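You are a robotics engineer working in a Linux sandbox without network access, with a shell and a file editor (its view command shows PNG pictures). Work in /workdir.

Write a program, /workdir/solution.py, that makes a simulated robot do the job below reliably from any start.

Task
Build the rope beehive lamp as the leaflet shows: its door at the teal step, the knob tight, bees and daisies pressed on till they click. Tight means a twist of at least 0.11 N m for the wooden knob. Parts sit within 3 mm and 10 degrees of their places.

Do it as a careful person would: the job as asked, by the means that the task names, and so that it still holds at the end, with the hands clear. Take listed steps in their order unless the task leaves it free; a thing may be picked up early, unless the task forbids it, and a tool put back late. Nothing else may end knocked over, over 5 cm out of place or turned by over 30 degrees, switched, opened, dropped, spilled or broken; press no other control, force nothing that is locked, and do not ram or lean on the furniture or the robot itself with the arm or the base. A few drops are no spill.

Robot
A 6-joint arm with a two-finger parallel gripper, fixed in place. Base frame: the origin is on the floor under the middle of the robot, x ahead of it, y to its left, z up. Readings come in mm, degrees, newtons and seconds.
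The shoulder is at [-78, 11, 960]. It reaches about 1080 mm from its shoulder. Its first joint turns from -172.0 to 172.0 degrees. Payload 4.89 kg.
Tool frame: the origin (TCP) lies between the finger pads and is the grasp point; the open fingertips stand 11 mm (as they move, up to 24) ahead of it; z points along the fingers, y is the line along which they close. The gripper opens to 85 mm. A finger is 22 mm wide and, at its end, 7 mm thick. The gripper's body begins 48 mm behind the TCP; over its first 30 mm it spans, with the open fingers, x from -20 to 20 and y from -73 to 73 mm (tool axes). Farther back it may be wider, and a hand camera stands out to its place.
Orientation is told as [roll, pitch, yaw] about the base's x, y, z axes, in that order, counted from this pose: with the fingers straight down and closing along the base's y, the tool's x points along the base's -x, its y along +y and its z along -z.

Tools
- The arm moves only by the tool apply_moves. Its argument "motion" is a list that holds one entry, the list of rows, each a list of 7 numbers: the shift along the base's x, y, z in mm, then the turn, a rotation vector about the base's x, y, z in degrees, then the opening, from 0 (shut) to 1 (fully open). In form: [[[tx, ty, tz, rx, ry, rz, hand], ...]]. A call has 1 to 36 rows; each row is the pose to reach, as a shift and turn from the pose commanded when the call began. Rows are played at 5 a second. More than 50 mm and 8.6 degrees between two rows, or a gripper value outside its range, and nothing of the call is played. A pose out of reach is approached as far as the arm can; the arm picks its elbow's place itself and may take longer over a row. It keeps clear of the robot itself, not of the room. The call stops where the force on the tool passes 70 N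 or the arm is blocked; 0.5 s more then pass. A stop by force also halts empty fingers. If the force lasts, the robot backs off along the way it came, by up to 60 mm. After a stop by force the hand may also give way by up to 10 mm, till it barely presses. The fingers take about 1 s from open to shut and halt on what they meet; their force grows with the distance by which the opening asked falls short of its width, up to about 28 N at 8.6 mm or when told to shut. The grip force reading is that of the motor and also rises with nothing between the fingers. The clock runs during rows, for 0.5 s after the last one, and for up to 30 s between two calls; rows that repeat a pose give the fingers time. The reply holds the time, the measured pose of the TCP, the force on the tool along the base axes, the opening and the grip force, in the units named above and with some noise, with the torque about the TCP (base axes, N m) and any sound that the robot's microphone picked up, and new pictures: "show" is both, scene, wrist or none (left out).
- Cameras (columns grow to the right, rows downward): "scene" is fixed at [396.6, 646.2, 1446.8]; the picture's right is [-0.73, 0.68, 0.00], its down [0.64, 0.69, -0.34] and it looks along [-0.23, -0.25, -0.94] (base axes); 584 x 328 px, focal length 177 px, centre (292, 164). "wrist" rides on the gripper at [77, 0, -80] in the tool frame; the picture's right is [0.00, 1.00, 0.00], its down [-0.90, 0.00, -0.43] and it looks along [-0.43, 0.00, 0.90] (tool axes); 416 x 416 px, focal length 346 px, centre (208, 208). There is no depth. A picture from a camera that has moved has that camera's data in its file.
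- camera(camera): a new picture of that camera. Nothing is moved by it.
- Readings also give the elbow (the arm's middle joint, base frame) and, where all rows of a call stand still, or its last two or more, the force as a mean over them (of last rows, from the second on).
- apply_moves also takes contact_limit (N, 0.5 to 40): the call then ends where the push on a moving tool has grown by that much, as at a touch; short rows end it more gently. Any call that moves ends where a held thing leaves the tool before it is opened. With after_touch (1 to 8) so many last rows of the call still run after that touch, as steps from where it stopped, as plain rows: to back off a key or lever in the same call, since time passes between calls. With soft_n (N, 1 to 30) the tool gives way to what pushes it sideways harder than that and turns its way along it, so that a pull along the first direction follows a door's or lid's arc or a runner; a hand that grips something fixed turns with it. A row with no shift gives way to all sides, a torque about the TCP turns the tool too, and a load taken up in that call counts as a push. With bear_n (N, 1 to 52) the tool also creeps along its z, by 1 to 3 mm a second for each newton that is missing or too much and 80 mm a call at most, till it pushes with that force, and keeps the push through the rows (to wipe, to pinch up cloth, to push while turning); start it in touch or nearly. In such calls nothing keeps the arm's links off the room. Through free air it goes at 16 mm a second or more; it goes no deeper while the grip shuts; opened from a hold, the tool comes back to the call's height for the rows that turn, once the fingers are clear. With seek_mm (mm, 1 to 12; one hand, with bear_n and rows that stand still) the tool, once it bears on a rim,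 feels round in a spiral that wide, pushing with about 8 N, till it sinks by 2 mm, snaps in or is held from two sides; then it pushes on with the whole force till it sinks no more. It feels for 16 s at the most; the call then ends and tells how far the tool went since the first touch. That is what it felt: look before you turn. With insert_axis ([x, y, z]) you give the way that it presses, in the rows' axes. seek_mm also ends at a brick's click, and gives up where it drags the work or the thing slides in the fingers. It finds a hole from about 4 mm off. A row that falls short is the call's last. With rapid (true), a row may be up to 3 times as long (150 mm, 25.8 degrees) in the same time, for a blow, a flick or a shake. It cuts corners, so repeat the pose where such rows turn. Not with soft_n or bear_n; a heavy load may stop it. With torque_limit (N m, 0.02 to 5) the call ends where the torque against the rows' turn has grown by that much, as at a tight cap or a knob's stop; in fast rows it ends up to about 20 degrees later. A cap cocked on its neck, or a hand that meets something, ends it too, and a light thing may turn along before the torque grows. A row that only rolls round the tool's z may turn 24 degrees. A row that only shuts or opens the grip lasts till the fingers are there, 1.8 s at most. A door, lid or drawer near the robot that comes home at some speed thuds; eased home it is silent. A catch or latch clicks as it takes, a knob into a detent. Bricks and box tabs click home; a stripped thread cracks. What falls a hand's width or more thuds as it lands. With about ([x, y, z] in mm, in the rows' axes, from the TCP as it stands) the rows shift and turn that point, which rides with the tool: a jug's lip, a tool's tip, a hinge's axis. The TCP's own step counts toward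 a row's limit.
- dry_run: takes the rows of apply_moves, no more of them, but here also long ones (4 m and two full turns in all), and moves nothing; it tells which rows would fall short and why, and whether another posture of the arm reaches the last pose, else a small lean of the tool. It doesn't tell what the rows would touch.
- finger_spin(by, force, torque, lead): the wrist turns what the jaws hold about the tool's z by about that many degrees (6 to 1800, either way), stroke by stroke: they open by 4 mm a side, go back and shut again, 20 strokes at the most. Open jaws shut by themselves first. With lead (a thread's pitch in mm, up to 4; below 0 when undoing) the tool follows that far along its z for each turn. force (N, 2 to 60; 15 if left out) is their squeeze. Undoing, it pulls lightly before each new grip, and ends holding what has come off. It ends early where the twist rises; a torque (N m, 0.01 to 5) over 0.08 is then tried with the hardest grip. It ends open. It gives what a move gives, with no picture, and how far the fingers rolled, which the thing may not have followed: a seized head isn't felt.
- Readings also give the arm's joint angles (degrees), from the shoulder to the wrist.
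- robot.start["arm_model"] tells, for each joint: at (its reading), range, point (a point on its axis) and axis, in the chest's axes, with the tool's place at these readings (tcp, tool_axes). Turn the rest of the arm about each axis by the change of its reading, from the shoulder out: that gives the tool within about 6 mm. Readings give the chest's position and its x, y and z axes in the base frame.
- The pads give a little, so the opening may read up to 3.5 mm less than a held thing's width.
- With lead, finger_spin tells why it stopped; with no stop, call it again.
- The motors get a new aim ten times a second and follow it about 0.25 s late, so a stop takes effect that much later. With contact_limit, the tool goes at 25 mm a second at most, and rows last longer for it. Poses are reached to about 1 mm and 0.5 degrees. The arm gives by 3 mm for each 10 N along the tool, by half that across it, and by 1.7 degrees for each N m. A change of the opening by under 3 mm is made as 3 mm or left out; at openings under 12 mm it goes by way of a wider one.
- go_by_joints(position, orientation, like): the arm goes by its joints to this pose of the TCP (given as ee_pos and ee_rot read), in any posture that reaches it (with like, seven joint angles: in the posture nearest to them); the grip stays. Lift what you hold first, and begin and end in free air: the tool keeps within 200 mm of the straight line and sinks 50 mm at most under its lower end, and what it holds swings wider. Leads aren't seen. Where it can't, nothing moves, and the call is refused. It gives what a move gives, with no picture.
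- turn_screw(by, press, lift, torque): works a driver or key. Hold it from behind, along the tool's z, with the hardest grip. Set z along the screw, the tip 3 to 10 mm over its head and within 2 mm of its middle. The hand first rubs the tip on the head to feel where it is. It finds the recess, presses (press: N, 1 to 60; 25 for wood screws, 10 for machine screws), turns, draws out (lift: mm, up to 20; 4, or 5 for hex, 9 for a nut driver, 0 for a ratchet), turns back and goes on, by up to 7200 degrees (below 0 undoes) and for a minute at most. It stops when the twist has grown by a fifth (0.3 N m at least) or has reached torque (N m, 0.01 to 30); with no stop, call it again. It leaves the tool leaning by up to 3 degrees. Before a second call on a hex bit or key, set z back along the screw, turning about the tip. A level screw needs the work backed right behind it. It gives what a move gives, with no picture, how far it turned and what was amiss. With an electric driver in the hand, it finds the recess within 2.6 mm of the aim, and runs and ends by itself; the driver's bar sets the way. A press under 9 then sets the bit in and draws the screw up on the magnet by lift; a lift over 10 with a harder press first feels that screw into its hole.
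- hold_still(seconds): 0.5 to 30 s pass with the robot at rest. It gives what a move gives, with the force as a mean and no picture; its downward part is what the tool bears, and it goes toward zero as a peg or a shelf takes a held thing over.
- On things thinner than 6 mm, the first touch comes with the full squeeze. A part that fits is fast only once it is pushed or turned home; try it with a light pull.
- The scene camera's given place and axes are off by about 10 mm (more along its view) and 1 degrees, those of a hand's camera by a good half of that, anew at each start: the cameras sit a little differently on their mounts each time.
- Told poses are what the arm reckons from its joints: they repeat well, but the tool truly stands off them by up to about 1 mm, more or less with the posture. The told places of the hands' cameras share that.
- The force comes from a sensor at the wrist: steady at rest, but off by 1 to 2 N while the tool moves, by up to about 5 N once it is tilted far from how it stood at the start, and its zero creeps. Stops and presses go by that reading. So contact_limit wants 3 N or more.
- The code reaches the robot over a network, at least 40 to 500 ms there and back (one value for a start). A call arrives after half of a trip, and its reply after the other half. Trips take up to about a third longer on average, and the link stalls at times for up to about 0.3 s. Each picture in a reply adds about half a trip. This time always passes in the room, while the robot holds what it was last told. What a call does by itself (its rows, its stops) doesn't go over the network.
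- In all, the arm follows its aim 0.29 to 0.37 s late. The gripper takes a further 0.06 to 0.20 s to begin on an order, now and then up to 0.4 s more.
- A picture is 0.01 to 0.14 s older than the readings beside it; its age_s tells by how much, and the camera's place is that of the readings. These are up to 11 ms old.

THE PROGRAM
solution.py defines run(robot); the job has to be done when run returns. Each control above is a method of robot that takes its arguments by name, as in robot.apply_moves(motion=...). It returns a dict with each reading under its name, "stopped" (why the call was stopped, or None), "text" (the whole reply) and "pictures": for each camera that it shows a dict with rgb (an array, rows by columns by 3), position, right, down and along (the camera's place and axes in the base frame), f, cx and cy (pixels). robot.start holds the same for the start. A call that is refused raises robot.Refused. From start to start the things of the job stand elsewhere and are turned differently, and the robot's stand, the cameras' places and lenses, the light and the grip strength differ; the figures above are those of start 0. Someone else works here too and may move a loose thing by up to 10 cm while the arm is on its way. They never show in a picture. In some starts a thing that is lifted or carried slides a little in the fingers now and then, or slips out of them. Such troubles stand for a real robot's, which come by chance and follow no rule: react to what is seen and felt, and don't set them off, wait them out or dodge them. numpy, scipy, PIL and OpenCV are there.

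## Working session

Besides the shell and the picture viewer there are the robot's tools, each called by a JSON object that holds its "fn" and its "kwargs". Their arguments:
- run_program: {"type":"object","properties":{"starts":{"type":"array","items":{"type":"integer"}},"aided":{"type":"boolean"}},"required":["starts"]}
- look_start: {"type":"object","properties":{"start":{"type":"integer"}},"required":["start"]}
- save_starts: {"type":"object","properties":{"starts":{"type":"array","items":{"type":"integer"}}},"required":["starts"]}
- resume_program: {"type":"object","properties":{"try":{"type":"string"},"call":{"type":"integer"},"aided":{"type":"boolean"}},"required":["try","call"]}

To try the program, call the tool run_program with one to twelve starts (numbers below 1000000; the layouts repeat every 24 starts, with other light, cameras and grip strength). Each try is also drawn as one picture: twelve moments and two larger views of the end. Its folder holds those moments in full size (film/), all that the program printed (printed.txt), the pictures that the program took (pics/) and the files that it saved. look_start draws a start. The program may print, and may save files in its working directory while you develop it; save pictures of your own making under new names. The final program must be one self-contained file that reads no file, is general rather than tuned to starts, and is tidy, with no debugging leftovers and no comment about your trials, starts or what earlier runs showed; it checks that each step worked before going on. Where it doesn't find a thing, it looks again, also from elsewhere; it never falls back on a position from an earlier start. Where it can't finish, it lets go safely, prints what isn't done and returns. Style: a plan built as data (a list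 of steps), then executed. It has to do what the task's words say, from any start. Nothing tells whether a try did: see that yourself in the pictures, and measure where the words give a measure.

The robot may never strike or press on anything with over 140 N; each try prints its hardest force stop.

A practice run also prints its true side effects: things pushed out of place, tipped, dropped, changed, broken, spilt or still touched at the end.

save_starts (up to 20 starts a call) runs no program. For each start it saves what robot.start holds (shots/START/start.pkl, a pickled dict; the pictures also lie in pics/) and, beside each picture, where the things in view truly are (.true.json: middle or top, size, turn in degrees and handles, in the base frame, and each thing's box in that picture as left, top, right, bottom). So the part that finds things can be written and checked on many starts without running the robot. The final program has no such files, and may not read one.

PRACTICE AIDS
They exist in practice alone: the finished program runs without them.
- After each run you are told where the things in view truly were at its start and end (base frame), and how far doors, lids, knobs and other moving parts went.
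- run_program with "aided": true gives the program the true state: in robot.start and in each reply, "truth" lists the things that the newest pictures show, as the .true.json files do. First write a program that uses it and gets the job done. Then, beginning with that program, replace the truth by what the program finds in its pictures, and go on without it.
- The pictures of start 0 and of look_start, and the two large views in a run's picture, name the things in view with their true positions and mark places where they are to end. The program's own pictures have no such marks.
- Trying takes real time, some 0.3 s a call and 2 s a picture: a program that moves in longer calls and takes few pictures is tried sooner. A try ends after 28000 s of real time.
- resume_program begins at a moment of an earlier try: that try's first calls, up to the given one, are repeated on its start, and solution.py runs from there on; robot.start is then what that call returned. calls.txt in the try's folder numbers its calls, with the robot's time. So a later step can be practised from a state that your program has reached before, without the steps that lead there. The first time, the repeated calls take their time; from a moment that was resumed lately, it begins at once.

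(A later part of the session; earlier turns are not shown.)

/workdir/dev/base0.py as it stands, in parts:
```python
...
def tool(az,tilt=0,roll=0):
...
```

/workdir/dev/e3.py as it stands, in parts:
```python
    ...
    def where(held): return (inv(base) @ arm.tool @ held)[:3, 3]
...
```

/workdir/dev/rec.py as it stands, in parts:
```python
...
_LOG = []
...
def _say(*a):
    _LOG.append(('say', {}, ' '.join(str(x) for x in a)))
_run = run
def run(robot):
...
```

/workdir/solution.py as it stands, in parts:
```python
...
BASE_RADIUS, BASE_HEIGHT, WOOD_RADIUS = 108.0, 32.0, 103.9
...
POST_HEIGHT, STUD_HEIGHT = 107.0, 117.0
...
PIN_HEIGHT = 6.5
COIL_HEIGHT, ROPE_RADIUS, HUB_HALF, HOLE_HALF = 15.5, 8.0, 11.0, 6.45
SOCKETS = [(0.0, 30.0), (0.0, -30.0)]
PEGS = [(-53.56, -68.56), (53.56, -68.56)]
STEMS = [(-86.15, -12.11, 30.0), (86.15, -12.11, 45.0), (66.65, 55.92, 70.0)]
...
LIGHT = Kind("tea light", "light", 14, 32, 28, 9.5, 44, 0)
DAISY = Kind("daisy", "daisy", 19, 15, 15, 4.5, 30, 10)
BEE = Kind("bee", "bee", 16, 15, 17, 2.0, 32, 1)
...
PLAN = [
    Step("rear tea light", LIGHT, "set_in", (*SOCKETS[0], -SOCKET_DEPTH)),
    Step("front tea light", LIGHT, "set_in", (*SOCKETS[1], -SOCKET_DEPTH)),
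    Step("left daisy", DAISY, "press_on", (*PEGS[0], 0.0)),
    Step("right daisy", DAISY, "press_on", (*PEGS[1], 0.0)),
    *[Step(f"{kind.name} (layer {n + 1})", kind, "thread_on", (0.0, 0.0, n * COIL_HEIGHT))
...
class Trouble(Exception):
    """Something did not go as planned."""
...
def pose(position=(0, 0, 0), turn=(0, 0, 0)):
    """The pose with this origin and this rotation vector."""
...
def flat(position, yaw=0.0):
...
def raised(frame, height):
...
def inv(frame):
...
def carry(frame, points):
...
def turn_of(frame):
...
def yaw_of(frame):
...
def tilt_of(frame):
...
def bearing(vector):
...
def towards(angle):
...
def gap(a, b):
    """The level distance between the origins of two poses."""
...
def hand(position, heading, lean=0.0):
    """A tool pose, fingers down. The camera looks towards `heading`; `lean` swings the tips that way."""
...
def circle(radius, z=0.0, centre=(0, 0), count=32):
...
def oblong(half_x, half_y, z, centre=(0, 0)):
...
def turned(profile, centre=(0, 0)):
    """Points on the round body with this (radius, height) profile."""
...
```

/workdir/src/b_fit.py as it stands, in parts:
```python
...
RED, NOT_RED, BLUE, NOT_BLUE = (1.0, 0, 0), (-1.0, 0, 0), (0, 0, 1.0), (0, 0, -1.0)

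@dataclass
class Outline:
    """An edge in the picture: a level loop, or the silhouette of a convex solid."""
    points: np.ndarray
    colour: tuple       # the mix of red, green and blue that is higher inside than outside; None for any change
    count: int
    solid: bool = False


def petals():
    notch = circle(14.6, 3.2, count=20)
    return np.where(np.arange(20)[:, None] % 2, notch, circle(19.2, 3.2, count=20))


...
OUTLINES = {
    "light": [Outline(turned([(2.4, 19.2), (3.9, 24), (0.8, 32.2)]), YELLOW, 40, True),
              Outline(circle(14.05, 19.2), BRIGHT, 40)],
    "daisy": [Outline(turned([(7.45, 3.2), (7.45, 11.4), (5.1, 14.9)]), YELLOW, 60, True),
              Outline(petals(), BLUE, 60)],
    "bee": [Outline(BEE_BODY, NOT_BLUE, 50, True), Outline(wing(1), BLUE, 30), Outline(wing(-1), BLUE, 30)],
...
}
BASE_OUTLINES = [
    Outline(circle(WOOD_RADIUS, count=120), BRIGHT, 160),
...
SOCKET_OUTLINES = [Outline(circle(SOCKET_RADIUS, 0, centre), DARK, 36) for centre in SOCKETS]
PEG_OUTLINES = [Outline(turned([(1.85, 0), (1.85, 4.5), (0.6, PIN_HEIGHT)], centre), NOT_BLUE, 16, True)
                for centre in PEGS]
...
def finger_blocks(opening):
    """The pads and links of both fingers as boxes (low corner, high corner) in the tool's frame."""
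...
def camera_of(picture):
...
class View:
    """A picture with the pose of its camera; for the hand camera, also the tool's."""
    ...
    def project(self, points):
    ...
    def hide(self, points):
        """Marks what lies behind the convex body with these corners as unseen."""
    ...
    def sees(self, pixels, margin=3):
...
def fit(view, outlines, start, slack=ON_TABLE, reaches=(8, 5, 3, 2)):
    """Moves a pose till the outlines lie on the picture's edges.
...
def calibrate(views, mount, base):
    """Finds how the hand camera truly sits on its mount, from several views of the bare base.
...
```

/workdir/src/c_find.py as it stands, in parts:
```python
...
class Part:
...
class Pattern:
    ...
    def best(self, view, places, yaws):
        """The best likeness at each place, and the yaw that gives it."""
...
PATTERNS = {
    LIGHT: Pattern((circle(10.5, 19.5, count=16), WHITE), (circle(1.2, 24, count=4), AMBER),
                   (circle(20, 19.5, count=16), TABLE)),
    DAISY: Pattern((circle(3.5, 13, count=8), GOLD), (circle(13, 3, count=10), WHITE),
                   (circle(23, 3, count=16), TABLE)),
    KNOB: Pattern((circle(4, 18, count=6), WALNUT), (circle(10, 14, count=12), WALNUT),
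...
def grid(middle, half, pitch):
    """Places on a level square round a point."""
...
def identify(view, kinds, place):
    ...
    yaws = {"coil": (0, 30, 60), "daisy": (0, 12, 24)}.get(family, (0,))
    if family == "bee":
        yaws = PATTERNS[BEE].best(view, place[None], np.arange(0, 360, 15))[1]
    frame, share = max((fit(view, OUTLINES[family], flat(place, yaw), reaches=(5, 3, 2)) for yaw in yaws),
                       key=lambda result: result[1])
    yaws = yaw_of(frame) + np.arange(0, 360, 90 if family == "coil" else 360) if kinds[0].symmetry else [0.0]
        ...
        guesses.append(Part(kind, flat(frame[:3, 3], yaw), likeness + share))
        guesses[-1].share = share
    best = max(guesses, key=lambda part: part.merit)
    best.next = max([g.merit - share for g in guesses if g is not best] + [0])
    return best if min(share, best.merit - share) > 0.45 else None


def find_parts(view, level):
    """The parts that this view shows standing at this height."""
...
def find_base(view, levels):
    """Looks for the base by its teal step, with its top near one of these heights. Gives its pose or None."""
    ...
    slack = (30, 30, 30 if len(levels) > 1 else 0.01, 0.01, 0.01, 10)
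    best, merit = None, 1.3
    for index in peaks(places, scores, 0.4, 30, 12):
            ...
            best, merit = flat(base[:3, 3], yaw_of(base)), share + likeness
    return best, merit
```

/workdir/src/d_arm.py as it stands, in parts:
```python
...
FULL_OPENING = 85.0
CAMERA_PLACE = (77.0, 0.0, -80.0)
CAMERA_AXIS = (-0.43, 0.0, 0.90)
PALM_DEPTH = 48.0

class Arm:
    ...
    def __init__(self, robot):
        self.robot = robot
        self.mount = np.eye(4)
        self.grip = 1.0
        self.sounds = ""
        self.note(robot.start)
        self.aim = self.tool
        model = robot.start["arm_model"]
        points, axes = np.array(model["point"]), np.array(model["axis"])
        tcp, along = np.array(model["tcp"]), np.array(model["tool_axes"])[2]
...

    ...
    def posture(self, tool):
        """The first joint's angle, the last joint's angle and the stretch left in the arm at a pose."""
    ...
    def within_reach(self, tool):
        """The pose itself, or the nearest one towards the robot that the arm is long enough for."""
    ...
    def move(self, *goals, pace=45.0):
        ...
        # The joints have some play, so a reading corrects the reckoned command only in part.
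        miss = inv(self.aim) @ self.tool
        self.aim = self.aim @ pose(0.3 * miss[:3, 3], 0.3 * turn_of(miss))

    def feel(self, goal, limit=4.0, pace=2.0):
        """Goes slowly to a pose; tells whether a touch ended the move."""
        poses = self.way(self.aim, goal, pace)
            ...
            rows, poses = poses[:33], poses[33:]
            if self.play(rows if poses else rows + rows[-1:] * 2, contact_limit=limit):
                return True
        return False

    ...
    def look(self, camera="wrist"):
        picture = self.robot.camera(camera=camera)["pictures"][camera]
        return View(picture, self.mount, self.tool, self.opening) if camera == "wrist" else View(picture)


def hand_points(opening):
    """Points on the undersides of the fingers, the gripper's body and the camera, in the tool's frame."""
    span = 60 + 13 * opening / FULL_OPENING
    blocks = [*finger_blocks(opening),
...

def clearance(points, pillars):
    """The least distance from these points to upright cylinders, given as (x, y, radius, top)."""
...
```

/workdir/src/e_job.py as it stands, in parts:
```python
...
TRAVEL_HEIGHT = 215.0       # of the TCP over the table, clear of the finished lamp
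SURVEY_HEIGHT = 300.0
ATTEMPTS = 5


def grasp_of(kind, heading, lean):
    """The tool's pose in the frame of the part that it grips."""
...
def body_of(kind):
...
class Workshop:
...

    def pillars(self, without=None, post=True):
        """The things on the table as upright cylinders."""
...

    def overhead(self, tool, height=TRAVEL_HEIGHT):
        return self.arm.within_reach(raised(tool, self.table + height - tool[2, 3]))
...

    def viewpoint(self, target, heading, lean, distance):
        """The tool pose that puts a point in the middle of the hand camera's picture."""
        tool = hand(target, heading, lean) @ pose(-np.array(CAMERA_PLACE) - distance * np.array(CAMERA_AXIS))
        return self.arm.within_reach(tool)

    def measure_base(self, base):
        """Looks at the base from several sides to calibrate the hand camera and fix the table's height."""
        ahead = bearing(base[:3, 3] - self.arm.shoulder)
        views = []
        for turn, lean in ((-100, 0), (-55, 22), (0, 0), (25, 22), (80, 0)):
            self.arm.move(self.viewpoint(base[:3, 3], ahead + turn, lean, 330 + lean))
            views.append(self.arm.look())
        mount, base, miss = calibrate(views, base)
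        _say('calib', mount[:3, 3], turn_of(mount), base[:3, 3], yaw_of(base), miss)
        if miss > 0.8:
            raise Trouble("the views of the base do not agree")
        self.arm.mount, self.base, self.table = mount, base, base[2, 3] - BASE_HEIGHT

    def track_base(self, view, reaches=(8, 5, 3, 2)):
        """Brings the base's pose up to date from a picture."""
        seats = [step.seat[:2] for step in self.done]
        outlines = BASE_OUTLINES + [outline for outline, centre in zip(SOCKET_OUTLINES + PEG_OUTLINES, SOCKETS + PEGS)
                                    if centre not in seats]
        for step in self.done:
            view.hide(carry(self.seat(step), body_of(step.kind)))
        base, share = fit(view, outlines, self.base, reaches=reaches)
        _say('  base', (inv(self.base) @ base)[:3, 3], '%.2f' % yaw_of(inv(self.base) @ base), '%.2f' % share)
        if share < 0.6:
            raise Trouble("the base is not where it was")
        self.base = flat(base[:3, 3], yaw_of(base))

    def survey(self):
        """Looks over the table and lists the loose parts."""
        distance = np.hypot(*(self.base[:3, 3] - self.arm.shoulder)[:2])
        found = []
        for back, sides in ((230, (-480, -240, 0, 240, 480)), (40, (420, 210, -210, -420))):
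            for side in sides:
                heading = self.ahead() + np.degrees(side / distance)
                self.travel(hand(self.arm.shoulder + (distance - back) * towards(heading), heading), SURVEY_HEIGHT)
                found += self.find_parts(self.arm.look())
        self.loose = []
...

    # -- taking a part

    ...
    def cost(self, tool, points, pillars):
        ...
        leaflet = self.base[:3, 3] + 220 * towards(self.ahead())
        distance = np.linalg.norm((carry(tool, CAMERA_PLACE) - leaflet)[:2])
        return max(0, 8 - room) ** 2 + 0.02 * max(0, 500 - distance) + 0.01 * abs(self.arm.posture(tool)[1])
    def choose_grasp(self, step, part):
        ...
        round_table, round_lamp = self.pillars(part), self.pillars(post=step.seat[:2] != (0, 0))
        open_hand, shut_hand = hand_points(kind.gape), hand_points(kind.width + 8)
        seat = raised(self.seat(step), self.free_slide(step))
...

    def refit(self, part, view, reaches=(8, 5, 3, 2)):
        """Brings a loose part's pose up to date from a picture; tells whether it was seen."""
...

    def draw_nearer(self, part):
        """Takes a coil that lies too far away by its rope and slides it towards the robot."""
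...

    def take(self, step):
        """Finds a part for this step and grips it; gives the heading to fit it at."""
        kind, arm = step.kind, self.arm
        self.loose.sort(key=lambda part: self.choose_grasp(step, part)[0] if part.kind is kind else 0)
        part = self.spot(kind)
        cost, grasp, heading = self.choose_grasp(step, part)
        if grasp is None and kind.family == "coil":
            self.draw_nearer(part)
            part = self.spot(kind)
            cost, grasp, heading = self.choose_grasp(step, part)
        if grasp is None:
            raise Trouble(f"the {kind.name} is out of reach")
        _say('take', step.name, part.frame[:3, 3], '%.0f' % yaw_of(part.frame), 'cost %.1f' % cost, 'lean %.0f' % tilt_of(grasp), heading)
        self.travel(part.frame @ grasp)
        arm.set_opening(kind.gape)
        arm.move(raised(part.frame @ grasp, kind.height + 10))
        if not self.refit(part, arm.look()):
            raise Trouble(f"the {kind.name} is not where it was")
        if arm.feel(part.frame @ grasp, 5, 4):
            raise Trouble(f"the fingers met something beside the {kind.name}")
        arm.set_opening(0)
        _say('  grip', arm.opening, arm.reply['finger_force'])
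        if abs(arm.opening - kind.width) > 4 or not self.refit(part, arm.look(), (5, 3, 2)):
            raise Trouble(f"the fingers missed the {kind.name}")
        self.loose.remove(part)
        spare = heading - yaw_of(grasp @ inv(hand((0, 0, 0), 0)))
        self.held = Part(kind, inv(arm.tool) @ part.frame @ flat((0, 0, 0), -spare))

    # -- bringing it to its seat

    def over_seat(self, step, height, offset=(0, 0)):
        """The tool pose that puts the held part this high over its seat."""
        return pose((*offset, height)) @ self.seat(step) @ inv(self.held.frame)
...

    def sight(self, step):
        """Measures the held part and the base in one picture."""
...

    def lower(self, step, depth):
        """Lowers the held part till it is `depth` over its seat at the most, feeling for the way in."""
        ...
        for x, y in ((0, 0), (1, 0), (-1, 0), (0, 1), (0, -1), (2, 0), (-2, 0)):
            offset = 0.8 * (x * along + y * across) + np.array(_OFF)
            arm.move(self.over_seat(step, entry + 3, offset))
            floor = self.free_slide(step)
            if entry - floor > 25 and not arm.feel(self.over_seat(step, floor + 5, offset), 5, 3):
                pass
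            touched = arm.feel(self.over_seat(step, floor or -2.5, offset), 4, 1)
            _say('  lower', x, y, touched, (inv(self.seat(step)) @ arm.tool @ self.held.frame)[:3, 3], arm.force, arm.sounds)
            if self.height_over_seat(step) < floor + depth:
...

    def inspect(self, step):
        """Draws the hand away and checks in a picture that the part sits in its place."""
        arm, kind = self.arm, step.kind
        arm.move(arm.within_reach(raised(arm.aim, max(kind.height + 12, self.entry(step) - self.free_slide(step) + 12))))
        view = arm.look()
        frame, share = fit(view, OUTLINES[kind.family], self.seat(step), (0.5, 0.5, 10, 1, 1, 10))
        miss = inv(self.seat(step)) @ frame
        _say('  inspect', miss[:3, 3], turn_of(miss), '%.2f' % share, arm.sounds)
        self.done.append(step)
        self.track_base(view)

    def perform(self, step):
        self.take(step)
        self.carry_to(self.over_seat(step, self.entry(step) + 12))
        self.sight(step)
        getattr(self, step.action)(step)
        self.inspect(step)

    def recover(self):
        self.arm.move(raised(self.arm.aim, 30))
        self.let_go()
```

View /workdir/m.png

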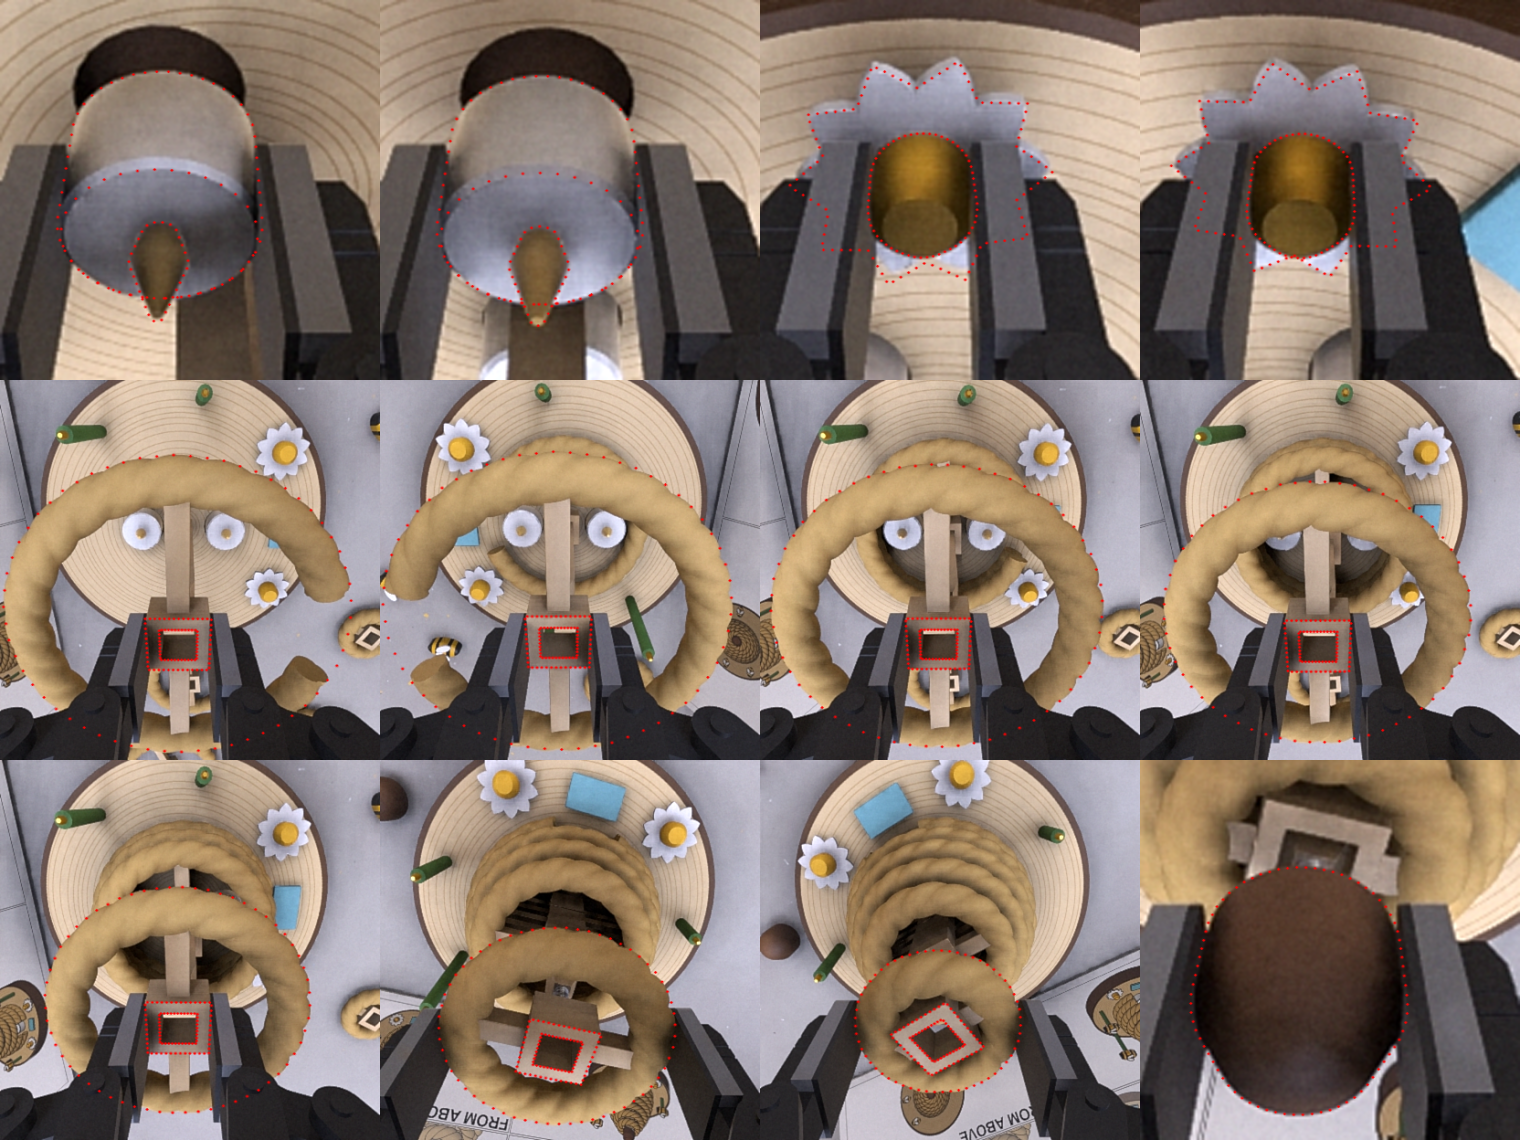

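```bash
cd /workdir && python3 - <<'E'
s=open('src/b_fit.py').read()
s=s.replace('''def petals():
    notch = circle(14.6, 3.2, count=20)
    return np.where(np.arange(20)[:, None] % 2, notch, circle(19.2, 3.2, count=20))
''','''def petals(z):
    return np.where(np.arange(20)[:, None] % 2, circle(14.6, z, count=20), circle(19.2, z, count=20))
''').replace("Outline(petals(), BLUE, 60)","Outline(petals(3.2), BLUE, 60)")
s=s.replace('''BASE_OUTLINES = [''','''

def close_outlines(kind):
    """The outlines of a part in the fingers, whose shade may turn any contrast round."""
    first, *others = OUTLINES[kind.family]
    if kind is LIGHT:
        body = turned([(12.5, 0), (14, 1.5), (14, 18.7), (13.3, 20)])
        return [first, Outline(circle(13.3, 20), None, 30), Outline(body, None, 60, True)]
    if kind is DAISY:
        return [first, Outline(circle(5.1, 14.9), None, 24), Outline(petals(1.0), None, 100)]
    outlines = [Outline(outline.points, None, outline.count, outline.solid) for outline in (first, *others)]
    if kind.family == "coil":
        angles = np.radians(np.arange(-60, 61, 20))
        ring = turned(zip(kind.radius - ROPE_RADIUS * (1 - np.cos(angles)), ROPE_RADIUS * (1 + np.sin(angles))))
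        outlines.append(Outline(ring, None, 60, True))
    return outlines


BASE_OUTLINES = [''').replace("}\n\n\n\ndef close","}\n\n\ndef close")
open('src/b_fit.py','w').write(s)

s=open('src/c_find.py').read()
s=s.replace('''    if family == "bee":
        yaws = PATTERNS[BEE].best(view, place[None], np.arange(0, 360, 15))[1]
''','''    if family == "bee":
        scores, yaws = PATTERNS[BEE].best(view, grid(place, 3, 1.5), np.arange(0, 360, 15))
        place, yaws = grid(place, 3, 1.5)[scores.argmax()], yaws[scores.argmax()] + np.array([0, 180])
''')
s=s.replace("        guesses[-1].share = share\n","").replace("    best.next = max([g.merit - share for g in guesses if g is not best] + [0])\n","")
s=s.replace("    return best if min(share, best.merit - share) > 0.45 else None","    return best if best.merit > 1.4 else None")
s=s.replace("best, merit = None, 1.3","best, merit = None, 1.15").replace("    return best, merit\n","    return best\n")
open('src/c_find.py','w').write(s)

s=open('src/d_arm.py').read()
s=s.replace('''CAMERA_PLACE = (77.0, 0.0, -80.0)
CAMERA_AXIS = (-0.43, 0.0, 0.90)
''','')
s=s.replace('''        self.mount = np.eye(4)
''','').replace('''        self.aim = self.tool
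        model =''','''        self.aim = self.tool
        self.mount = inv(self.tool) @ camera_of(robot.start["pictures"]["wrist"])
        model =''')
s=s.replace('''        miss = inv(self.aim) @ self.tool
        self.aim''','''        miss = inv(self.aim) @ self.tool
        if np.linalg.norm(miss[:3, 3]) > 5:
            self.aim = self.tool
            raise Trouble("a move fell short")
        self.aim''')
s=s.replace("View(picture, self.mount, self.tool, self.opening)","View(picture, self.aim, self.mount, self.opening)")
a=s.index("\n\ndef hand_points"); b=s.index("def clearance")
s=s[:a]+'''
    def hand_points(self, opening):
        """Points on the undersides of the fingers, the gripper's body and the camera, in the tool's frame."""
        span = 60 + 13 * opening / FULL_OPENING
        blocks = [*finger_blocks(opening),
                  ((-20, -span, -78), (20, span, -PALM_DEPTH)),
                  ((-40, -45, -150), (40, 45, -88)),
                  (self.mount[:3, 3] - (26, 28, 40), self.mount[:3, 3] + (26, 28, 12))]
        return np.array([(x, y, high[2]) for low, high in blocks
                         for x in np.linspace(low[0], high[0], int((high[0] - low[0]) / 8) + 2)
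                         for y in np.linspace(low[1], high[1], int((high[1] - low[1]) / 8) + 2)])


'''+s[b:]
s=s.replace('''            if self.play(rows if poses else rows + rows[-1:] * 2, contact_limit=limit):
                return True
''','''            stopped = self.play(rows if poses else rows + rows[-1:] * 2, contact_limit=limit)
            if stopped and "left the tool" in stopped:
                raise Trouble("the part slipped out of the fingers")
            if stopped:
                return True
''')
open('src/d_arm.py','w').write(s)

s=open('src/e_job.py').read()
s=s.replace("hand_points(","self.arm.hand_points(").replace("carry(tool, CAMERA_PLACE)","(tool @ self.arm.mount)[:3, 3]")
a=s.index("    def viewpoint"); b=s.index("    # -- taking a part")
s=s[:a]+'''    def viewpoint(self, target, heading, lean, distance):
        """The tool pose that puts a point in the middle of the hand camera's picture."""
        return self.arm.within_reach(hand(target, heading, lean) @ pose(-carry(self.arm.mount, (0, 0, distance))))

    def fly(self, tool):
        """Goes to a high pose, rising first and sinking last."""
        level = max(self.arm.aim[2, 3], tool[2, 3] + 80)
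        self.arm.move(*[self.arm.within_reach(raised(end, level - end[2, 3])) for end in (self.arm.aim, tool)], tool)

    def seek_base(self):
        """Finds the base in any picture, swinging the arm round if need be, and confirms it from above."""
        arm = self.arm
        home = arm.aim
        for swing in (0, 30, -30, -60, 60, 90, -90):
            about = pose(arm.shoulder, (0, 0, swing)) @ pose(-arm.shoulder)
            if abs(arm.posture(home)[0] + swing) > 165:
                continue
            arm.move(home)
            arm.move(about @ home)
            for camera in ("scene", "wrist"):
                view = arm.look(camera)
                guess = find_base(view, np.arange(400, min(view.camera[2, 3], home[2, 3]) - 100, 20))
                if guess is None or arm.posture(hand(guess[:3, 3], 0))[2] < -50:
                    continue
                self.fly(self.viewpoint(guess[:3, 3], bearing(guess[:3, 3] - arm.shoulder), 0, 380))
                base = find_base(arm.look(), guess[2, 3] + np.arange(-60, 61, 10))
                if base is not None:
                    return base
                self.fly(home)
        raise Trouble("the base is not to be seen")

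    def measure_base(self):
        """Looks at the base from several sides to calibrate the hand camera and fix the table's height."""
        for _ in range(3):
            base = self.seek_base()
            ahead = bearing(base[:3, 3] - self.arm.shoulder)
            views = []
            for turn, lean in ((-100, 0), (-55, 22), (0, 0), (25, 22), (80, 0)):
                self.arm.move(self.viewpoint(base[:3, 3], ahead + turn, lean, 330 + lean))
                views.append(self.arm.look())
            mount, base, miss = calibrate(views, self.arm.mount, base)
            _say('calib', (inv(self.arm.mount) @ mount)[:3, 3], turn_of(inv(self.arm.mount) @ mount), base[:3, 3], yaw_of(base), miss)
            if miss < 0.8:
                self.arm.mount, self.base, self.table = mount, base, base[2, 3] - BASE_HEIGHT
                _note(mount=mount, table=self.table)
                return
        raise Trouble("the views of the base do not agree")

    def track_base(self, view):
        """Brings the base's pose up to date from a picture; tells whether it was about where expected."""
        seats = [step.seat[:2] for step in self.done]
        outlines = BASE_OUTLINES + [outline for outline, centre in zip(SOCKET_OUTLINES + PEG_OUTLINES, SOCKETS + PEGS)
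                                    if centre not in seats]
        for step in self.done:
            view.hide(carry(self.seat(step), body_of(step.kind)))
        base, share = max((fit(view, outlines, self.base @ flat((0, 0, 0), turn), reaches=(12, 8, 5, 3, 2))
                           for turn in (0, -5, 5)), key=lambda result: result[1])
        _say('  base', (inv(self.base) @ base)[:3, 3], '%.2f' % yaw_of(inv(self.base) @ base), '%.2f' % share)
        if share > 0.7:
            self.base = flat(base[:3, 3], yaw_of(base))
        return share > 0.7

    def refind_base(self):
        """Looks for the base from above, after it may have been moved."""
        for turn, distance in ((0, 380), (-50, 400), (50, 400)):
            self.travel(self.viewpoint(self.base[:3, 3], self.ahead() + turn, 0, distance), distance - 80)
            view = self.arm.look()
            base = find_base(view, [self.base[2, 3]])
            if base is not None:
                _say('  refind', (inv(self.base) @ base)[:3, 3], '%.2f' % yaw_of(inv(self.base) @ base))
                self.base = base
                if self.track_base(view):
                    return
        raise Trouble("the base is not to be seen")

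    def scan(self):
        """Brings the list of loose parts up to date from a picture; gives those that it shows."""
        view = self.arm.look()
        for x, y, radius, top in self.lamp_pillars():
            view.hide(turned([(radius, self.table), (radius, top)], (x, y)))
        seen = []
        for part in sorted(find_parts(view, self.table), key=lambda part: -part.merit):
            if all(gap(part.frame, other.frame) > 14 for other in seen):
                seen.append(part)
        missed = [part for part in self.loose if all(gap(part.frame, other.frame) > 14 for other in seen)]
        self.loose = seen + [part for part in missed if np.linalg.norm((part.frame - view.camera)[:2, 3]) > 200
                             or not view.sees(view.project(carry(part.frame, body_of(part.kind))), 15).all()]
        _say('  scan', ' '.join('%s %.2f' % (p.kind.name.split()[0], p.merit) for p in seen), '| lost', [p.kind.name for p in missed if p not in self.loose])
        return seen

    def survey(self, wanted):
        """Looks over the table till all these kinds of parts are listed."""
        distance = np.hypot(*(self.base[:3, 3] - self.arm.shoulder)[:2])
        for back, side in SURVEY:
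            heading = self.ahead() + np.degrees(side / distance)
            self.travel(hand(self.arm.shoulder + (distance - back) * towards(heading), heading), SURVEY_HEIGHT)
            self.scan()
            listed = [part.kind for part in self.loose]
            if all(listed.count(kind) >= wanted.count(kind) for kind in wanted):
                return

'''+s[b:]
s=s.replace('''SURVEY_HEIGHT = 300.0
''','''SURVEY_HEIGHT = 300.0
SURVEY = [(230, 0), (230, 240), (60, 210), (40, -210), (230, -240), (60, -420), (230, -460), (230, 460), (60, 420),
          (360, 200), (360, -200), (60, 0)]     # from the base: towards the robot, and to its left
''')
a=s.index("    def pillars("); b=s.index("    def overhead")
s=s[:a]+'''    def lamp_pillars(self, post=True):
        """The lamp as it stands, as upright cylinders."""
        lamp = [(0, 0, BASE_RADIUS, 0), *[(x, y, 4, z + PIN_HEIGHT) for x, y, z in STEMS]]
        lamp += [(0, 0, 8.5, STUD_HEIGHT)] if post else []
        lamp += [(*step.seat[:2], step.kind.radius, step.seat[2] + step.kind.height) for step in self.done]
        tops = carry(self.base, [(x, y, top) for x, y, _, top in lamp])
        return [(x, y, radius, top) for (x, y, top), (_, _, radius, _) in zip(tops, lamp)]

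    def pillars(self, without=None, post=True):
        """The things on the table as upright cylinders."""
        return np.array(self.lamp_pillars(post) + [
            (*part.frame[:2, 3], part.kind.radius, part.frame[2, 3] + part.kind.height)
            for part in self.loose if part is not without])

'''+s[b:]
a=s.index("    def refit("); b=s.index("    def draw_nearer")
s=s[:a]+'''    def refit(self, part, view):
        """Brings a loose part's pose up to date from a picture; tells whether it was seen."""
        frame, share = fit(view, OUTLINES[part.kind.family], part.frame)
        _say('  refit', (inv(part.frame) @ frame)[:3, 3], '%.2f' % yaw_of(inv(part.frame) @ frame), '%.2f' % share)
        if share > 0.55:
            part.frame = flat(frame[:3, 3], yaw_of(frame if part.kind.symmetry else part.frame))
        return share > 0.55

    def spot(self, step):
        """Goes over the handiest loose part for this step and finds it afresh."""
        for _ in range(5):
            if all(part.kind is not step.kind for part in self.loose):
                self.survey([step.kind])
            parts = [part for part in self.loose if part.kind is step.kind]
            if not parts:
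                break
            part = min(parts, key=lambda part: self.choose_grasp(step, part)[0])
            self.travel(hand(part.frame[:3, 3], bearing(part.frame[:3, 3] - self.arm.shoulder)) @ pose((30, 0, 0)))
            seen = [other for other in self.scan() if other.kind is step.kind]
            if seen:
                return min(seen, key=lambda other: gap(other.frame, part.frame))
            self.loose = [other for other in self.loose if other is not part]
        raise Trouble(f"no {step.kind.name} is to be seen")

'''+s[b:]
a=s.index("    def take("); b=s.index("    # -- bringing")
s=s[:a]+'''    def take(self, step):
        """Finds a part for this step and grips it."""
        kind, arm = step.kind, self.arm
        part = self.spot(step)
        cost, grasp, heading = self.choose_grasp(step, part)
        if grasp is None and kind.family == "coil":
            self.draw_nearer(part)
            part = self.spot(step)
            cost, grasp, heading = self.choose_grasp(step, part)
        if grasp is None:
            raise Trouble(f"the {kind.name} is out of reach")
        _say('take', step.name, part.frame[:3, 3], '%.0f' % yaw_of(part.frame), 'cost %.1f' % cost, 'lean %.0f' % tilt_of(grasp), heading)
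        self.travel(part.frame @ grasp)
        arm.set_opening(kind.gape)
        arm.move(raised(part.frame @ grasp, kind.height + 10))
        if not self.refit(part, arm.look()):
            raise Trouble(f"the {kind.name} is not where it was")
        if arm.feel(part.frame @ grasp, 5, 4):
            raise Trouble(f"the fingers met something beside the {kind.name}")
        arm.set_opening(0)
        view = arm.look()
        frame, share = fit(view, close_outlines(kind), part.frame)
        _say('  grip', arm.opening, (inv(part.frame) @ frame)[:3, 3], '%.2f' % yaw_of(inv(part.frame) @ frame), '%.2f' % share)
        if abs(arm.opening - kind.width) > 4 or share < 0.45:
            raise Trouble(f"the fingers missed the {kind.name}")
        self.loose.remove(part)
        frame = flat(frame[:3, 3], yaw_of(frame if kind.symmetry else part.frame))
        spare = heading - yaw_of(grasp @ inv(hand((0, 0, 0), 0)))
        self.held = Grip(kind, inv(arm.aim) @ frame @ flat((0, 0, 0), -spare), frame)
        self.held.seen = self.in_hand(view)[0]

'''+s[b:]
s=s.replace('''def grasp_of(''','''@dataclass
class Grip:
    """A part in the fingers."""
    kind: Kind
    frame: np.ndarray           # in the tool's frame
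    origin: np.ndarray          # where it was taken from
    seen: np.ndarray = None     # its pose in the tool's frame by the last picture alone


def grasp_of(''',1)
a=s.index("    def sight("); b=s.index("    def lower(")
s=s[:a]+'''    def in_hand(self, view):
        """The held part's pose in the tool's frame by this picture, and the share that confirms it."""
        held = self.held
        before = held.frame if held.seen is None else held.seen
        slack = (5, 5, 5, 5, 5, 8 if held.kind.symmetry else 0.01)
        frame, share = fit(view, close_outlines(held.kind), view.tool @ before, slack, (12, 8, 5, 3, 2, 2))
        return inv(view.tool) @ frame, share

    def sight(self, step):
        """Measures the held part and the base in one picture; tells whether the base is where expected."""
        arm, kind, held = self.arm, step.kind, self.held
        view = arm.look()
        seen, share = self.in_hand(view)
        slide = seen @ inv(held.seen)
        _say('  held', (seen - held.seen)[:3, 3], turn_of(slide), '%.2f' % share, arm.opening)
        _note(held=held.frame, seen=held.seen, kind=kind.name)
        if share < 0.45:
            raise Trouble(f"the {kind.name} has shifted in the fingers")
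        if np.linalg.norm((seen - held.seen)[:3, 3]) > 1.5 or np.linalg.norm(turn_of(slide)) > 3:
            held.frame, held.seen = slide @ held.frame, seen
        frame = view.tool @ held.frame
        if kind.family == "coil":
            for angle in range(0, 360, 15):
                view.hide(carry(frame @ flat((0, 0, 0), angle),
                                turned([(ROPE_RADIUS + 2, 2), (ROPE_RADIUS + 2, 14)], (kind.radius - ROPE_RADIUS, 0))))
            view.hide(carry(frame, np.vstack([oblong(kind.radius, 6, z) for z in (0, COIL_HEIGHT)])))
            view.hide(carry(frame, np.vstack([oblong(12, 12, z) for z in (0, COIL_HEIGHT)])))
        else:
            view.hide(carry(frame, body_of(kind)))
        return self.track_base(view)

'''+s[b:]
s=s.replace('''            if entry - floor > 25 and not arm.feel(self.over_seat(step, floor + 5, offset), 5, 3):
                pass
            touched = arm.feel(self.over_seat(step, floor or -2.5, offset), 4, 1)
''','''            touched = entry - floor > 25 and arm.feel(self.over_seat(step, floor + 5, offset), 5, 3)
            touched = touched or arm.feel(self.over_seat(step, floor or -2.5, offset), 4, 1)
''').replace(" + np.array(_OFF)","")
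a=s.index("    def inspect(")
s=s[:a]+'''    def inspect(self, step):
        """Draws the hand away and checks in a picture that the part sits in its place."""
        arm, kind = self.arm, step.kind
        arm.move(arm.within_reach(raised(arm.aim, max(kind.height + 12, self.entry(step) - self.free_slide(step) + 12))))
        view = arm.look()
        self.done.append(step)
        mask = view.mask.copy()
        found = self.track_base(view)
        view.mask = mask
        frame, share = fit(view, OUTLINES[kind.family], self.seat(step), (0.5, 0.5, 10, 1, 1, 10))
        miss = inv(self.seat(step)) @ frame
        _say('  inspect', miss[:3, 3], turn_of(miss), '%.2f' % share, arm.sounds)
        if not found:
            self.refind_base()

    def perform(self, step):
        self.take(step)
        self.carry_to(self.over_seat(step, self.entry(step) + 12))
        if not self.sight(step):
            self.refind_base()
            self.carry_to(self.over_seat(step, self.entry(step) + 12))
            if not self.sight(step):
                raise Trouble("the base is not where it was")
        getattr(self, step.action)(step)
        self.inspect(step)

    def recover(self):
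        """Puts back what the fingers still hold, and raises the hand."""
        arm, held = self.arm, self.held
        if held is not None and arm.opening > held.kind.width - 6:
            self.carry_to(raised(held.origin @ inv(held.frame), 15))
            arm.feel(raised(arm.aim, -25), 4, 2)
            self.loose.append(Part(held.kind, held.origin))
        self.held = None
        arm.set_opening(min(FULL_OPENING, max(arm.opening + 9, 30)))
        arm.move(self.overhead(arm.aim))
        self.scan()

    def complete(self, step):
        """Performs a step, trying again after trouble."""
        for _ in range(ATTEMPTS):
            try:
                return self.perform(step)
            except Trouble as trouble:
                _say('TROUBLE', step.name, trouble)
                print(f"{step.name}: {trouble}")
                self.recover()
        raise Trouble(f"the {step.name} could not be fitted")


def run(robot):
    shop = Workshop(robot)
    try:
        shop.measure_base()
        shop.survey([step.kind for step in PLAN])
        for step in PLAN:
            shop.complete(step)
        shop.refind_base()
    except Trouble as trouble:
        print(f"Stopped: {trouble}. Not done:", ", ".join(step.name for step in PLAN if step not in shop.done))
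'''
s=s.replace("ATTEMPTS = 5","ATTEMPTS = 3")
open('src/e_job.py','w').write(s)
s=open('dev/rec.py').read()
s=s.replace("_run = run","def _note(**k):\n    _LOG.append(('note', {}, k))\n_run = run")
open('dev/rec.py','w').write(s)
E
cat > build.sh <<'E'
#!/bin/sh
cd /workdir; for f in src/*.py dev/rec.py; do cat $f; echo; echo; done > solution.py; python3 -m py_compile solution.py; python3 -m pyflakes solution.py 2>/dev/null
E
chmod +x build.sh; ./build.sh; python3 -c "import solution"; grep -n "def complete" -A3 solution.py
```

```text
1158:    def complete(self, step):
1159-        """Performs a step, trying again after trouble."""
1160-        for _ in range(ATTEMPTS):
1161-            try:
```

{"fn": "resume_program", "kwargs": {"try": "009_start0", "call": 1, "aided": true}}

```text
start 0: the program crashed; ended at 4 s after 0 calls; force stops 0; side effects: none; picture: runs/010_start0/film.png
truly, at the start (base frame, mm): wood slice base middle [433.0, 716.0, 815.0], turned -45.0 degrees; battery tea light middle [557.0, 525.0, 756.0], turned 34.0 degrees; battery tea light middle [54.0, 735.0, 756.0], turned 13.0 degrees; door rope coil middle [128.0, 819.0, 748.0], turned -36.0 degrees; door rope coil middle [626.0, 339.0, 748.0], turned -67.0 degrees; wide rope coil middle [218.0, 960.0, 748.0], turned -25.0 degrees; broad rope coil middle [797.0, 633.0, 748.0], turned 10.0 degrees; middle rope coil middle [305.0, 839.0, 748.0], turned -41.0 degrees; narrow rope coil middle [610.0, 624.0, 748.0], turned -35.0 degrees; top rope coil middle [220.0, 672.0, 748.0], turned 16.0 degrees; wooden knob middle [507.0, 590.0, 753.0], turned -125.0 degrees; resin bee middle [445.0, 531.0, 747.0], turned -146.0 degrees; resin bee middle [371.0, 558.0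, 747.0], turned -173.0 degrees; resin bee middle [522.0, 443.0, 747.0], turned -111.0 degrees; wooden daisy middle [283.0, 590.0, 747.0], turned 12.0 degrees; wooden daisy middle [462.0, 470.0, 747.0], turned -179.0 degrees
truly, at the end (base frame, mm): wood slice base middle [433.0, 716.0, 815.0], turned -45.0 degrees; battery tea light middle [557.0, 525.0, 756.0], turned 34.0 degrees; door rope coil middle [128.0, 819.0, 748.0], turned -36.0 degrees; door rope coil middle [626.0, 339.0, 748.0], turned -67.0 degrees; wide rope coil middle [218.0, 960.0, 748.0], turned -25.0 degrees; broad rope coil middle [797.0, 633.0, 748.0], turned 10.0 degrees; middle rope coil middle [305.0, 839.0, 748.0], turned -41.0 degrees; narrow rope coil middle [610.0, 624.0, 748.0], turned -35.0 degrees; top rope coil middle [220.0, 672.0, 748.0], turned 16.0 degrees; wooden knob middle [507.0, 590.0, 753.0], turned -125.0 degrees; resin bee middle [445.0, 531.0, 747.0], turned -146.0 degrees; resin bee middle [371.0, 558.0, 747.0], turned -173.0 degrees; resin bee middle [522.0, 443.0, 747.0], turned -111.0 degrees; wooden daisy middle [283.0, 590.0, 747.0], turned 12.0 degrees; wooden daisy middle [462.0, 470.0, 747.0], turned -179.0 degrees; leaflet middle [592.0, 874.0, 873.0], turned -45.0 degrees
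Traceback (most recent call last):
  File "solution.py", line 1202, in run
    _run(_Rec(robot))
    ~~~~^^^^^^^^^^^^^
  File "solution.py", line 1171, in run
    shop = Workshop(robot)
  File "solution.py", line 726, in __init__
    self.arm = Arm(robot)
               ~~~^^^^^^^
  File "solution.py", line 557, in __init__
    self.mount = inv(self.tool) @ camera_of(robot.start["pictures"]["wrist"])
                                            ~~~~~~~~~~~~~~~~~~~~~~~^^^^^^^^^
KeyError: 'wrist'
```

{"fn": "run_program", "kwargs": {"starts": [1,2,3,4], "aided": true}}

```text
start 1: the program ran to its end; ended at 297 s after 169 calls; force stops 0; side effects: none; picture: runs/011_start1/film.png
truly, at the start (base frame, mm): wood slice base middle [398.0, 681.0, 815.0], turned -45.0 degrees; battery tea light middle [421.0, 404.0, 756.0], turned -125.0 degrees; door rope coil middle [28.0, 789.0, 748.0], turned 48.0 degrees; door rope coil middle [572.0, 302.0, 748.0], turned 72.0 degrees; wide rope coil middle [168.0, 914.0, 748.0], turned -25.0 degrees; broad rope coil middle [624.0, 515.0, 748.0], turned -135.0 degrees; middle rope coil middle [303.0, 847.0, 748.0], turned -15.0 degrees; narrow rope coil middle [498.0, 456.0, 748.0], turned 134.0 degrees; top rope coil middle [240.0, 754.0, 748.0], turned 139.0 degrees; wooden knob middle [542.0, 570.0, 753.0], turned 77.0 degrees; resin bee middle [224.0, 580.0, 747.0], turned 146.0 degrees; resin bee middle [314.0, 518.0, 747.0], turned -167.0 degrees; resin bee middle [297.0, 581.0, 747.0], turned -166.0 degrees; wooden daisy middle [366.0, 489.0, 747.0], turned 12.0 degrees
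truly, at the end (base frame, mm): wood slice base middle [398.0, 681.0, 815.0], turned -45.0 degrees; door rope coil middle [28.0, 789.0, 748.0], turned 48.0 degrees; door rope coil middle [572.0, 302.0, 748.0], turned 72.0 degrees; wide rope coil middle [168.0, 914.0, 748.0], turned -25.0 degrees; broad rope coil middle [624.0, 515.0, 748.0], turned -135.0 degrees; middle rope coil middle [303.0, 847.0, 748.0], turned -15.0 degrees; narrow rope coil middle [498.0, 456.0, 748.0], turned 134.0 degrees; top rope coil middle [240.0, 754.0, 748.0], turned 139.0 degrees; wooden knob middle [542.0, 570.0, 753.0], turned 77.0 degrees; resin bee middle [224.0, 580.0, 747.0], turned 146.0 degrees; resin bee middle [297.0, 581.0, 747.0], turned -166.0 degrees; wooden daisy middle [141.0, 666.0, 747.0], turned -57.0 degrees
left daisy: the daisy does not go onto its seat
left daisy: the daisy does not go onto its seat
left daisy: the daisy does not go onto its seat
Stopped: the left daisy could not be fitted. Not done: left daisy, right daisy, door coil (layer 1), door coil (layer 2), wide coil (layer 3), broad coil (layer 4), middle coil (layer 5), narrow coil (layer 6), top coil (layer 7), knob, bee on the short stem, bee on the middle stem, bee on the tall stem

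start 2: the program ran to its end; ended at 126 s after 66 calls; force stops 0; side effects: skep light broken; picture: runs/011_start2/film.png
truly, at the start (base frame, mm): wood slice base middle [663.0, 250.0, 815.0], turned -90.0 degrees; battery tea light middle [511.0, 252.0, 756.0], turned -9.0 degrees; battery tea light middle [454.0, 89.0, 756.0], turned 155.0 degrees; door rope coil middle [500.0, 573.0, 748.0], turned -91.0 degrees; door rope coil middle [517.0, -40.0, 748.0], turned -140.0 degrees; wide rope coil middle [683.0, 575.0, 748.0], turned -70.0 degrees; broad rope coil middle [776.0, -95.0, 748.0], turned -32.0 degrees; middle rope coil middle [687.0, 435.0, 748.0], turned -65.0 degrees; narrow rope coil middle [718.0, 60.0, 748.0], turned -74.0 degrees; top rope coil middle [510.0, 428.0, 748.0], turned 178.0 degrees; wooden knob middle [620.0, 82.0, 753.0], turned -75.0 degrees; resin bee middle [457.0, 331.0, 747.0], turned 0.0 degrees; resin bee middle [521.0, 98.0, 747.0], turned -32.0 degrees; wooden daisy middle [434.0, 440.0, 747.0], turned -49.0 degrees; wooden daisy middle [492.0, 161.0, 747.0], turned -122.0 degrees
truly, at the end (base frame, mm): wood slice base middle [663.0, 250.0, 815.0], turned -90.0 degrees; battery tea light middle [511.0, 252.0, 756.0], turned -9.0 degrees; battery tea light middle [454.0, 86.0, 756.0], turned 44.0 degrees; door rope coil middle [500.0, 573.0, 748.0], turned -91.0 degrees; door rope coil middle [517.0, -40.0, 748.0], turned -140.0 degrees; wide rope coil middle [683.0, 575.0, 748.0], turned -70.0 degrees; broad rope coil middle [776.0, -95.0, 748.0], turned -32.0 degrees; middle rope coil middle [687.0, 435.0, 748.0], turned -65.0 degrees; narrow rope coil middle [718.0, 60.0, 748.0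], turned -74.0 degrees; top rope coil middle [510.0, 428.0, 748.0], turned 178.0 degrees; wooden knob middle [620.0, 82.0, 753.0], turned -75.0 degrees; resin bee middle [420.0, 164.0, 747.0], turned 62.0 degrees; resin bee middle [521.0, 98.0, 747.0], turned -32.0 degrees; wooden daisy middle [492.0, 161.0, 747.0], turned -122.0 degrees
rear tea light: the tea light has shifted in the fingers
rear tea light: the fingers missed the tea light
rear tea light: the fingers missed the tea light
Stopped: the rear tea light could not be fitted. Not done: rear tea light, front tea light, left daisy, right daisy, door coil (layer 1), door coil (layer 2), wide coil (layer 3), broad coil (layer 4), middle coil (layer 5), narrow coil (layer 6), top coil (layer 7), knob, bee on the short stem, bee on the middle stem, bee on the tall stem

start 3: the program ran to its end; ended at 288 s after 140 calls; force stops 0; side effects: none; picture: runs/011_start3/film.png
truly, at the start (base frame, mm): wood slice base middle [713.0, 250.0, 815.0], turned -90.0 degrees; battery tea light middle [547.0, 315.0, 756.0], turned -95.0 degrees; battery tea light middle [564.0, 373.0, 756.0], turned 68.0 degrees; door rope coil middle [536.0, 606.0, 748.0], turned -81.0 degrees; door rope coil middle [593.0, -99.0, 748.0], turned -176.0 degrees; wide rope coil middle [793.0, 615.0, 748.0], turned 62.0 degrees; broad rope coil middle [758.0, -74.0, 748.0], turned -158.0 degrees; middle rope coil middle [760.0, 437.0, 748.0], turned -51.0 degrees; narrow rope coil middle [774.0, 85.0, 748.0], turned -87.0 degrees; top rope coil middle [632.0, 451.0, 748.0], turned -33.0 degrees; wooden knob middle [656.0, 68.0, 753.0], turned 68.0 degrees; resin bee middle [542.0, 173.0, 747.0], turned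 119.0 degrees; resin bee middle [602.0, 92.0, 747.0], turned -175.0 degrees; resin bee middle [555.0, 22.0, 747.0], turned 119.0 degrees; wooden daisy middle [490.0, 334.0, 747.0], turned 150.0 degrees; wooden daisy middle [496.0, 81.0, 747.0], turned 155.0 degrees
truly, at the end (base frame, mm): wood slice base middle [714.0, 250.0, 815.0], turned -90.0 degrees; battery tea light middle [744.0, 250.0, 783.0], turned 50.0 degrees; battery tea light middle [683.0, 250.0, 783.0], turned 52.0 degrees; door rope coil middle [536.0, 606.0, 748.0], turned -81.0 degrees; door rope coil middle [593.0, -99.0, 748.0], turned -176.0 degrees; wide rope coil middle [793.0, 615.0, 748.0], turned 62.0 degrees; broad rope coil middle [758.0, -74.0, 748.0], turned -158.0 degrees; middle rope coil middle [760.0, 437.0, 748.0], turned -51.0 degrees; narrow rope coil middle [774.0, 85.0, 748.0], turned -87.0 degrees; top rope coil middle [632.0, 451.0, 748.0], turned -33.0 degrees; wooden knob middle [656.0, 68.0, 753.0], turned 68.0 degrees; resin bee middle [542.0, 173.0, 747.0], turned 119.0 degrees; resin bee middle [602.0, 92.0, 747.0], turned -175.0 degrees; resin bee middle [555.0, 22.0, 747.0], turned 119.0 degrees; wooden daisy middle [513.0, 266.0, 747.0], turned -168.0 degrees; wooden daisy middle [499.0, 82.0, 747.0], turned -127.0 degrees
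left daisy: the daisy does not go onto its seat
left daisy: the daisy is not where it was
left daisy: the daisy does not go onto its seat
Stopped: the left daisy could not be fitted. Not done: left daisy, right daisy, door coil (layer 1), door coil (layer 2), wide coil (layer 3), broad coil (layer 4), middle coil (layer 5), narrow coil (layer 6), top coil (layer 7), knob, bee on the short stem, bee on the middle stem, bee on the tall stem

start 4: the program ran to its end; ended at 616 s after 345 calls; force stops 0; side effects: none; picture: runs/011_start4/film.png
truly, at the start (base frame, mm): wood slice base middle [663.0, 250.0, 815.0], turned -90.0 degrees; battery tea light middle [523.0, 313.0, 756.0], turned 81.0 degrees; battery tea light middle [459.0, 373.0, 756.0], turned 82.0 degrees; door rope coil middle [509.0, 567.0, 748.0], turned -76.0 degrees; door rope coil middle [574.0, -170.0, 748.0], turned -52.0 degrees; wide rope coil middle [698.0, 575.0, 748.0], turned -75.0 degrees; broad rope coil middle [755.0, -79.0, 748.0], turned 76.0 degrees; middle rope coil middle [713.0, 435.0, 748.0], turned -60.0 degrees; narrow rope coil middle [604.0, 43.0, 748.0], turned -52.0 degrees; top rope coil middle [593.0, 435.0, 748.0], turned -115.0 degrees; wooden knob middle [596.0, -46.0, 753.0], turned -107.0 degrees; resin bee middle [513.0, 264.0, 747.0], turned 23.0 degrees; resin bee middle [455.0, 202.0, 747.0], turned 176.0 degrees; resin bee middle [504.0, 127.0, 747.0], turned 126.0 degrees; wooden daisy middle [457.0, 435.0, 747.0], turned -78.0 degrees; wooden daisy middle [500.0, 37.0, 747.0], turned 64.0 degrees
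truly, at the end (base frame, mm): wood slice base middle [663.0, 250.0, 815.0], turned -90.0 degrees; battery tea light middle [633.0, 250.0, 783.0], turned 140.0 degrees; door rope coil middle [665.0, 250.0, 795.0], turned -90.0 degrees; door rope coil middle [664.0, 250.0, 780.0], turned -90.0 degrees; wide rope coil middle [663.0, 250.0, 811.0], turned 90.0 degrees; broad rope coil middle [663.0, 250.0, 826.0], turned 90.0 degrees; middle rope coil middle [663.0, 250.0, 842.0], turned 90.0 degrees; narrow rope coil middle [663.0, 251.0, 857.0], turned 90.0 degrees; top rope coil middle [592.0, 436.0, 748.0], turned -115.0 degrees; wooden knob middle [596.0, -46.0, 753.0], turned -107.0 degrees; resin bee middle [513.0, 264.0, 747.0], turned 23.0 degrees; resin bee middle [455.0, 202.0, 747.0], turned 176.0 degrees; resin bee middle [504.0, 127.0, 747.0], turned 126.0 degrees; wooden daisy middle [594.0, 197.0, 780.0], turned -125.0 degrees; wooden daisy middle [594.0, 304.0, 780.0], turned 15.0 degrees; leaflet middle [887.0, 250.0, 873.0], turned -90.0 degrees
right daisy: the daisy does not go onto its seat
right daisy: the daisy does not go onto its seat
narrow coil (layer 6): the narrow coil does not go onto its seat
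top coil (layer 7): the top coil has shifted in the fingers
Stopped: a move was stopped: stopped in row 3: the held thing left the tool; the commanded pose is now the measured one. Not done: top coil (layer 7), knob, bee on the short stem, bee on the middle stem, bee on the tall stem
```

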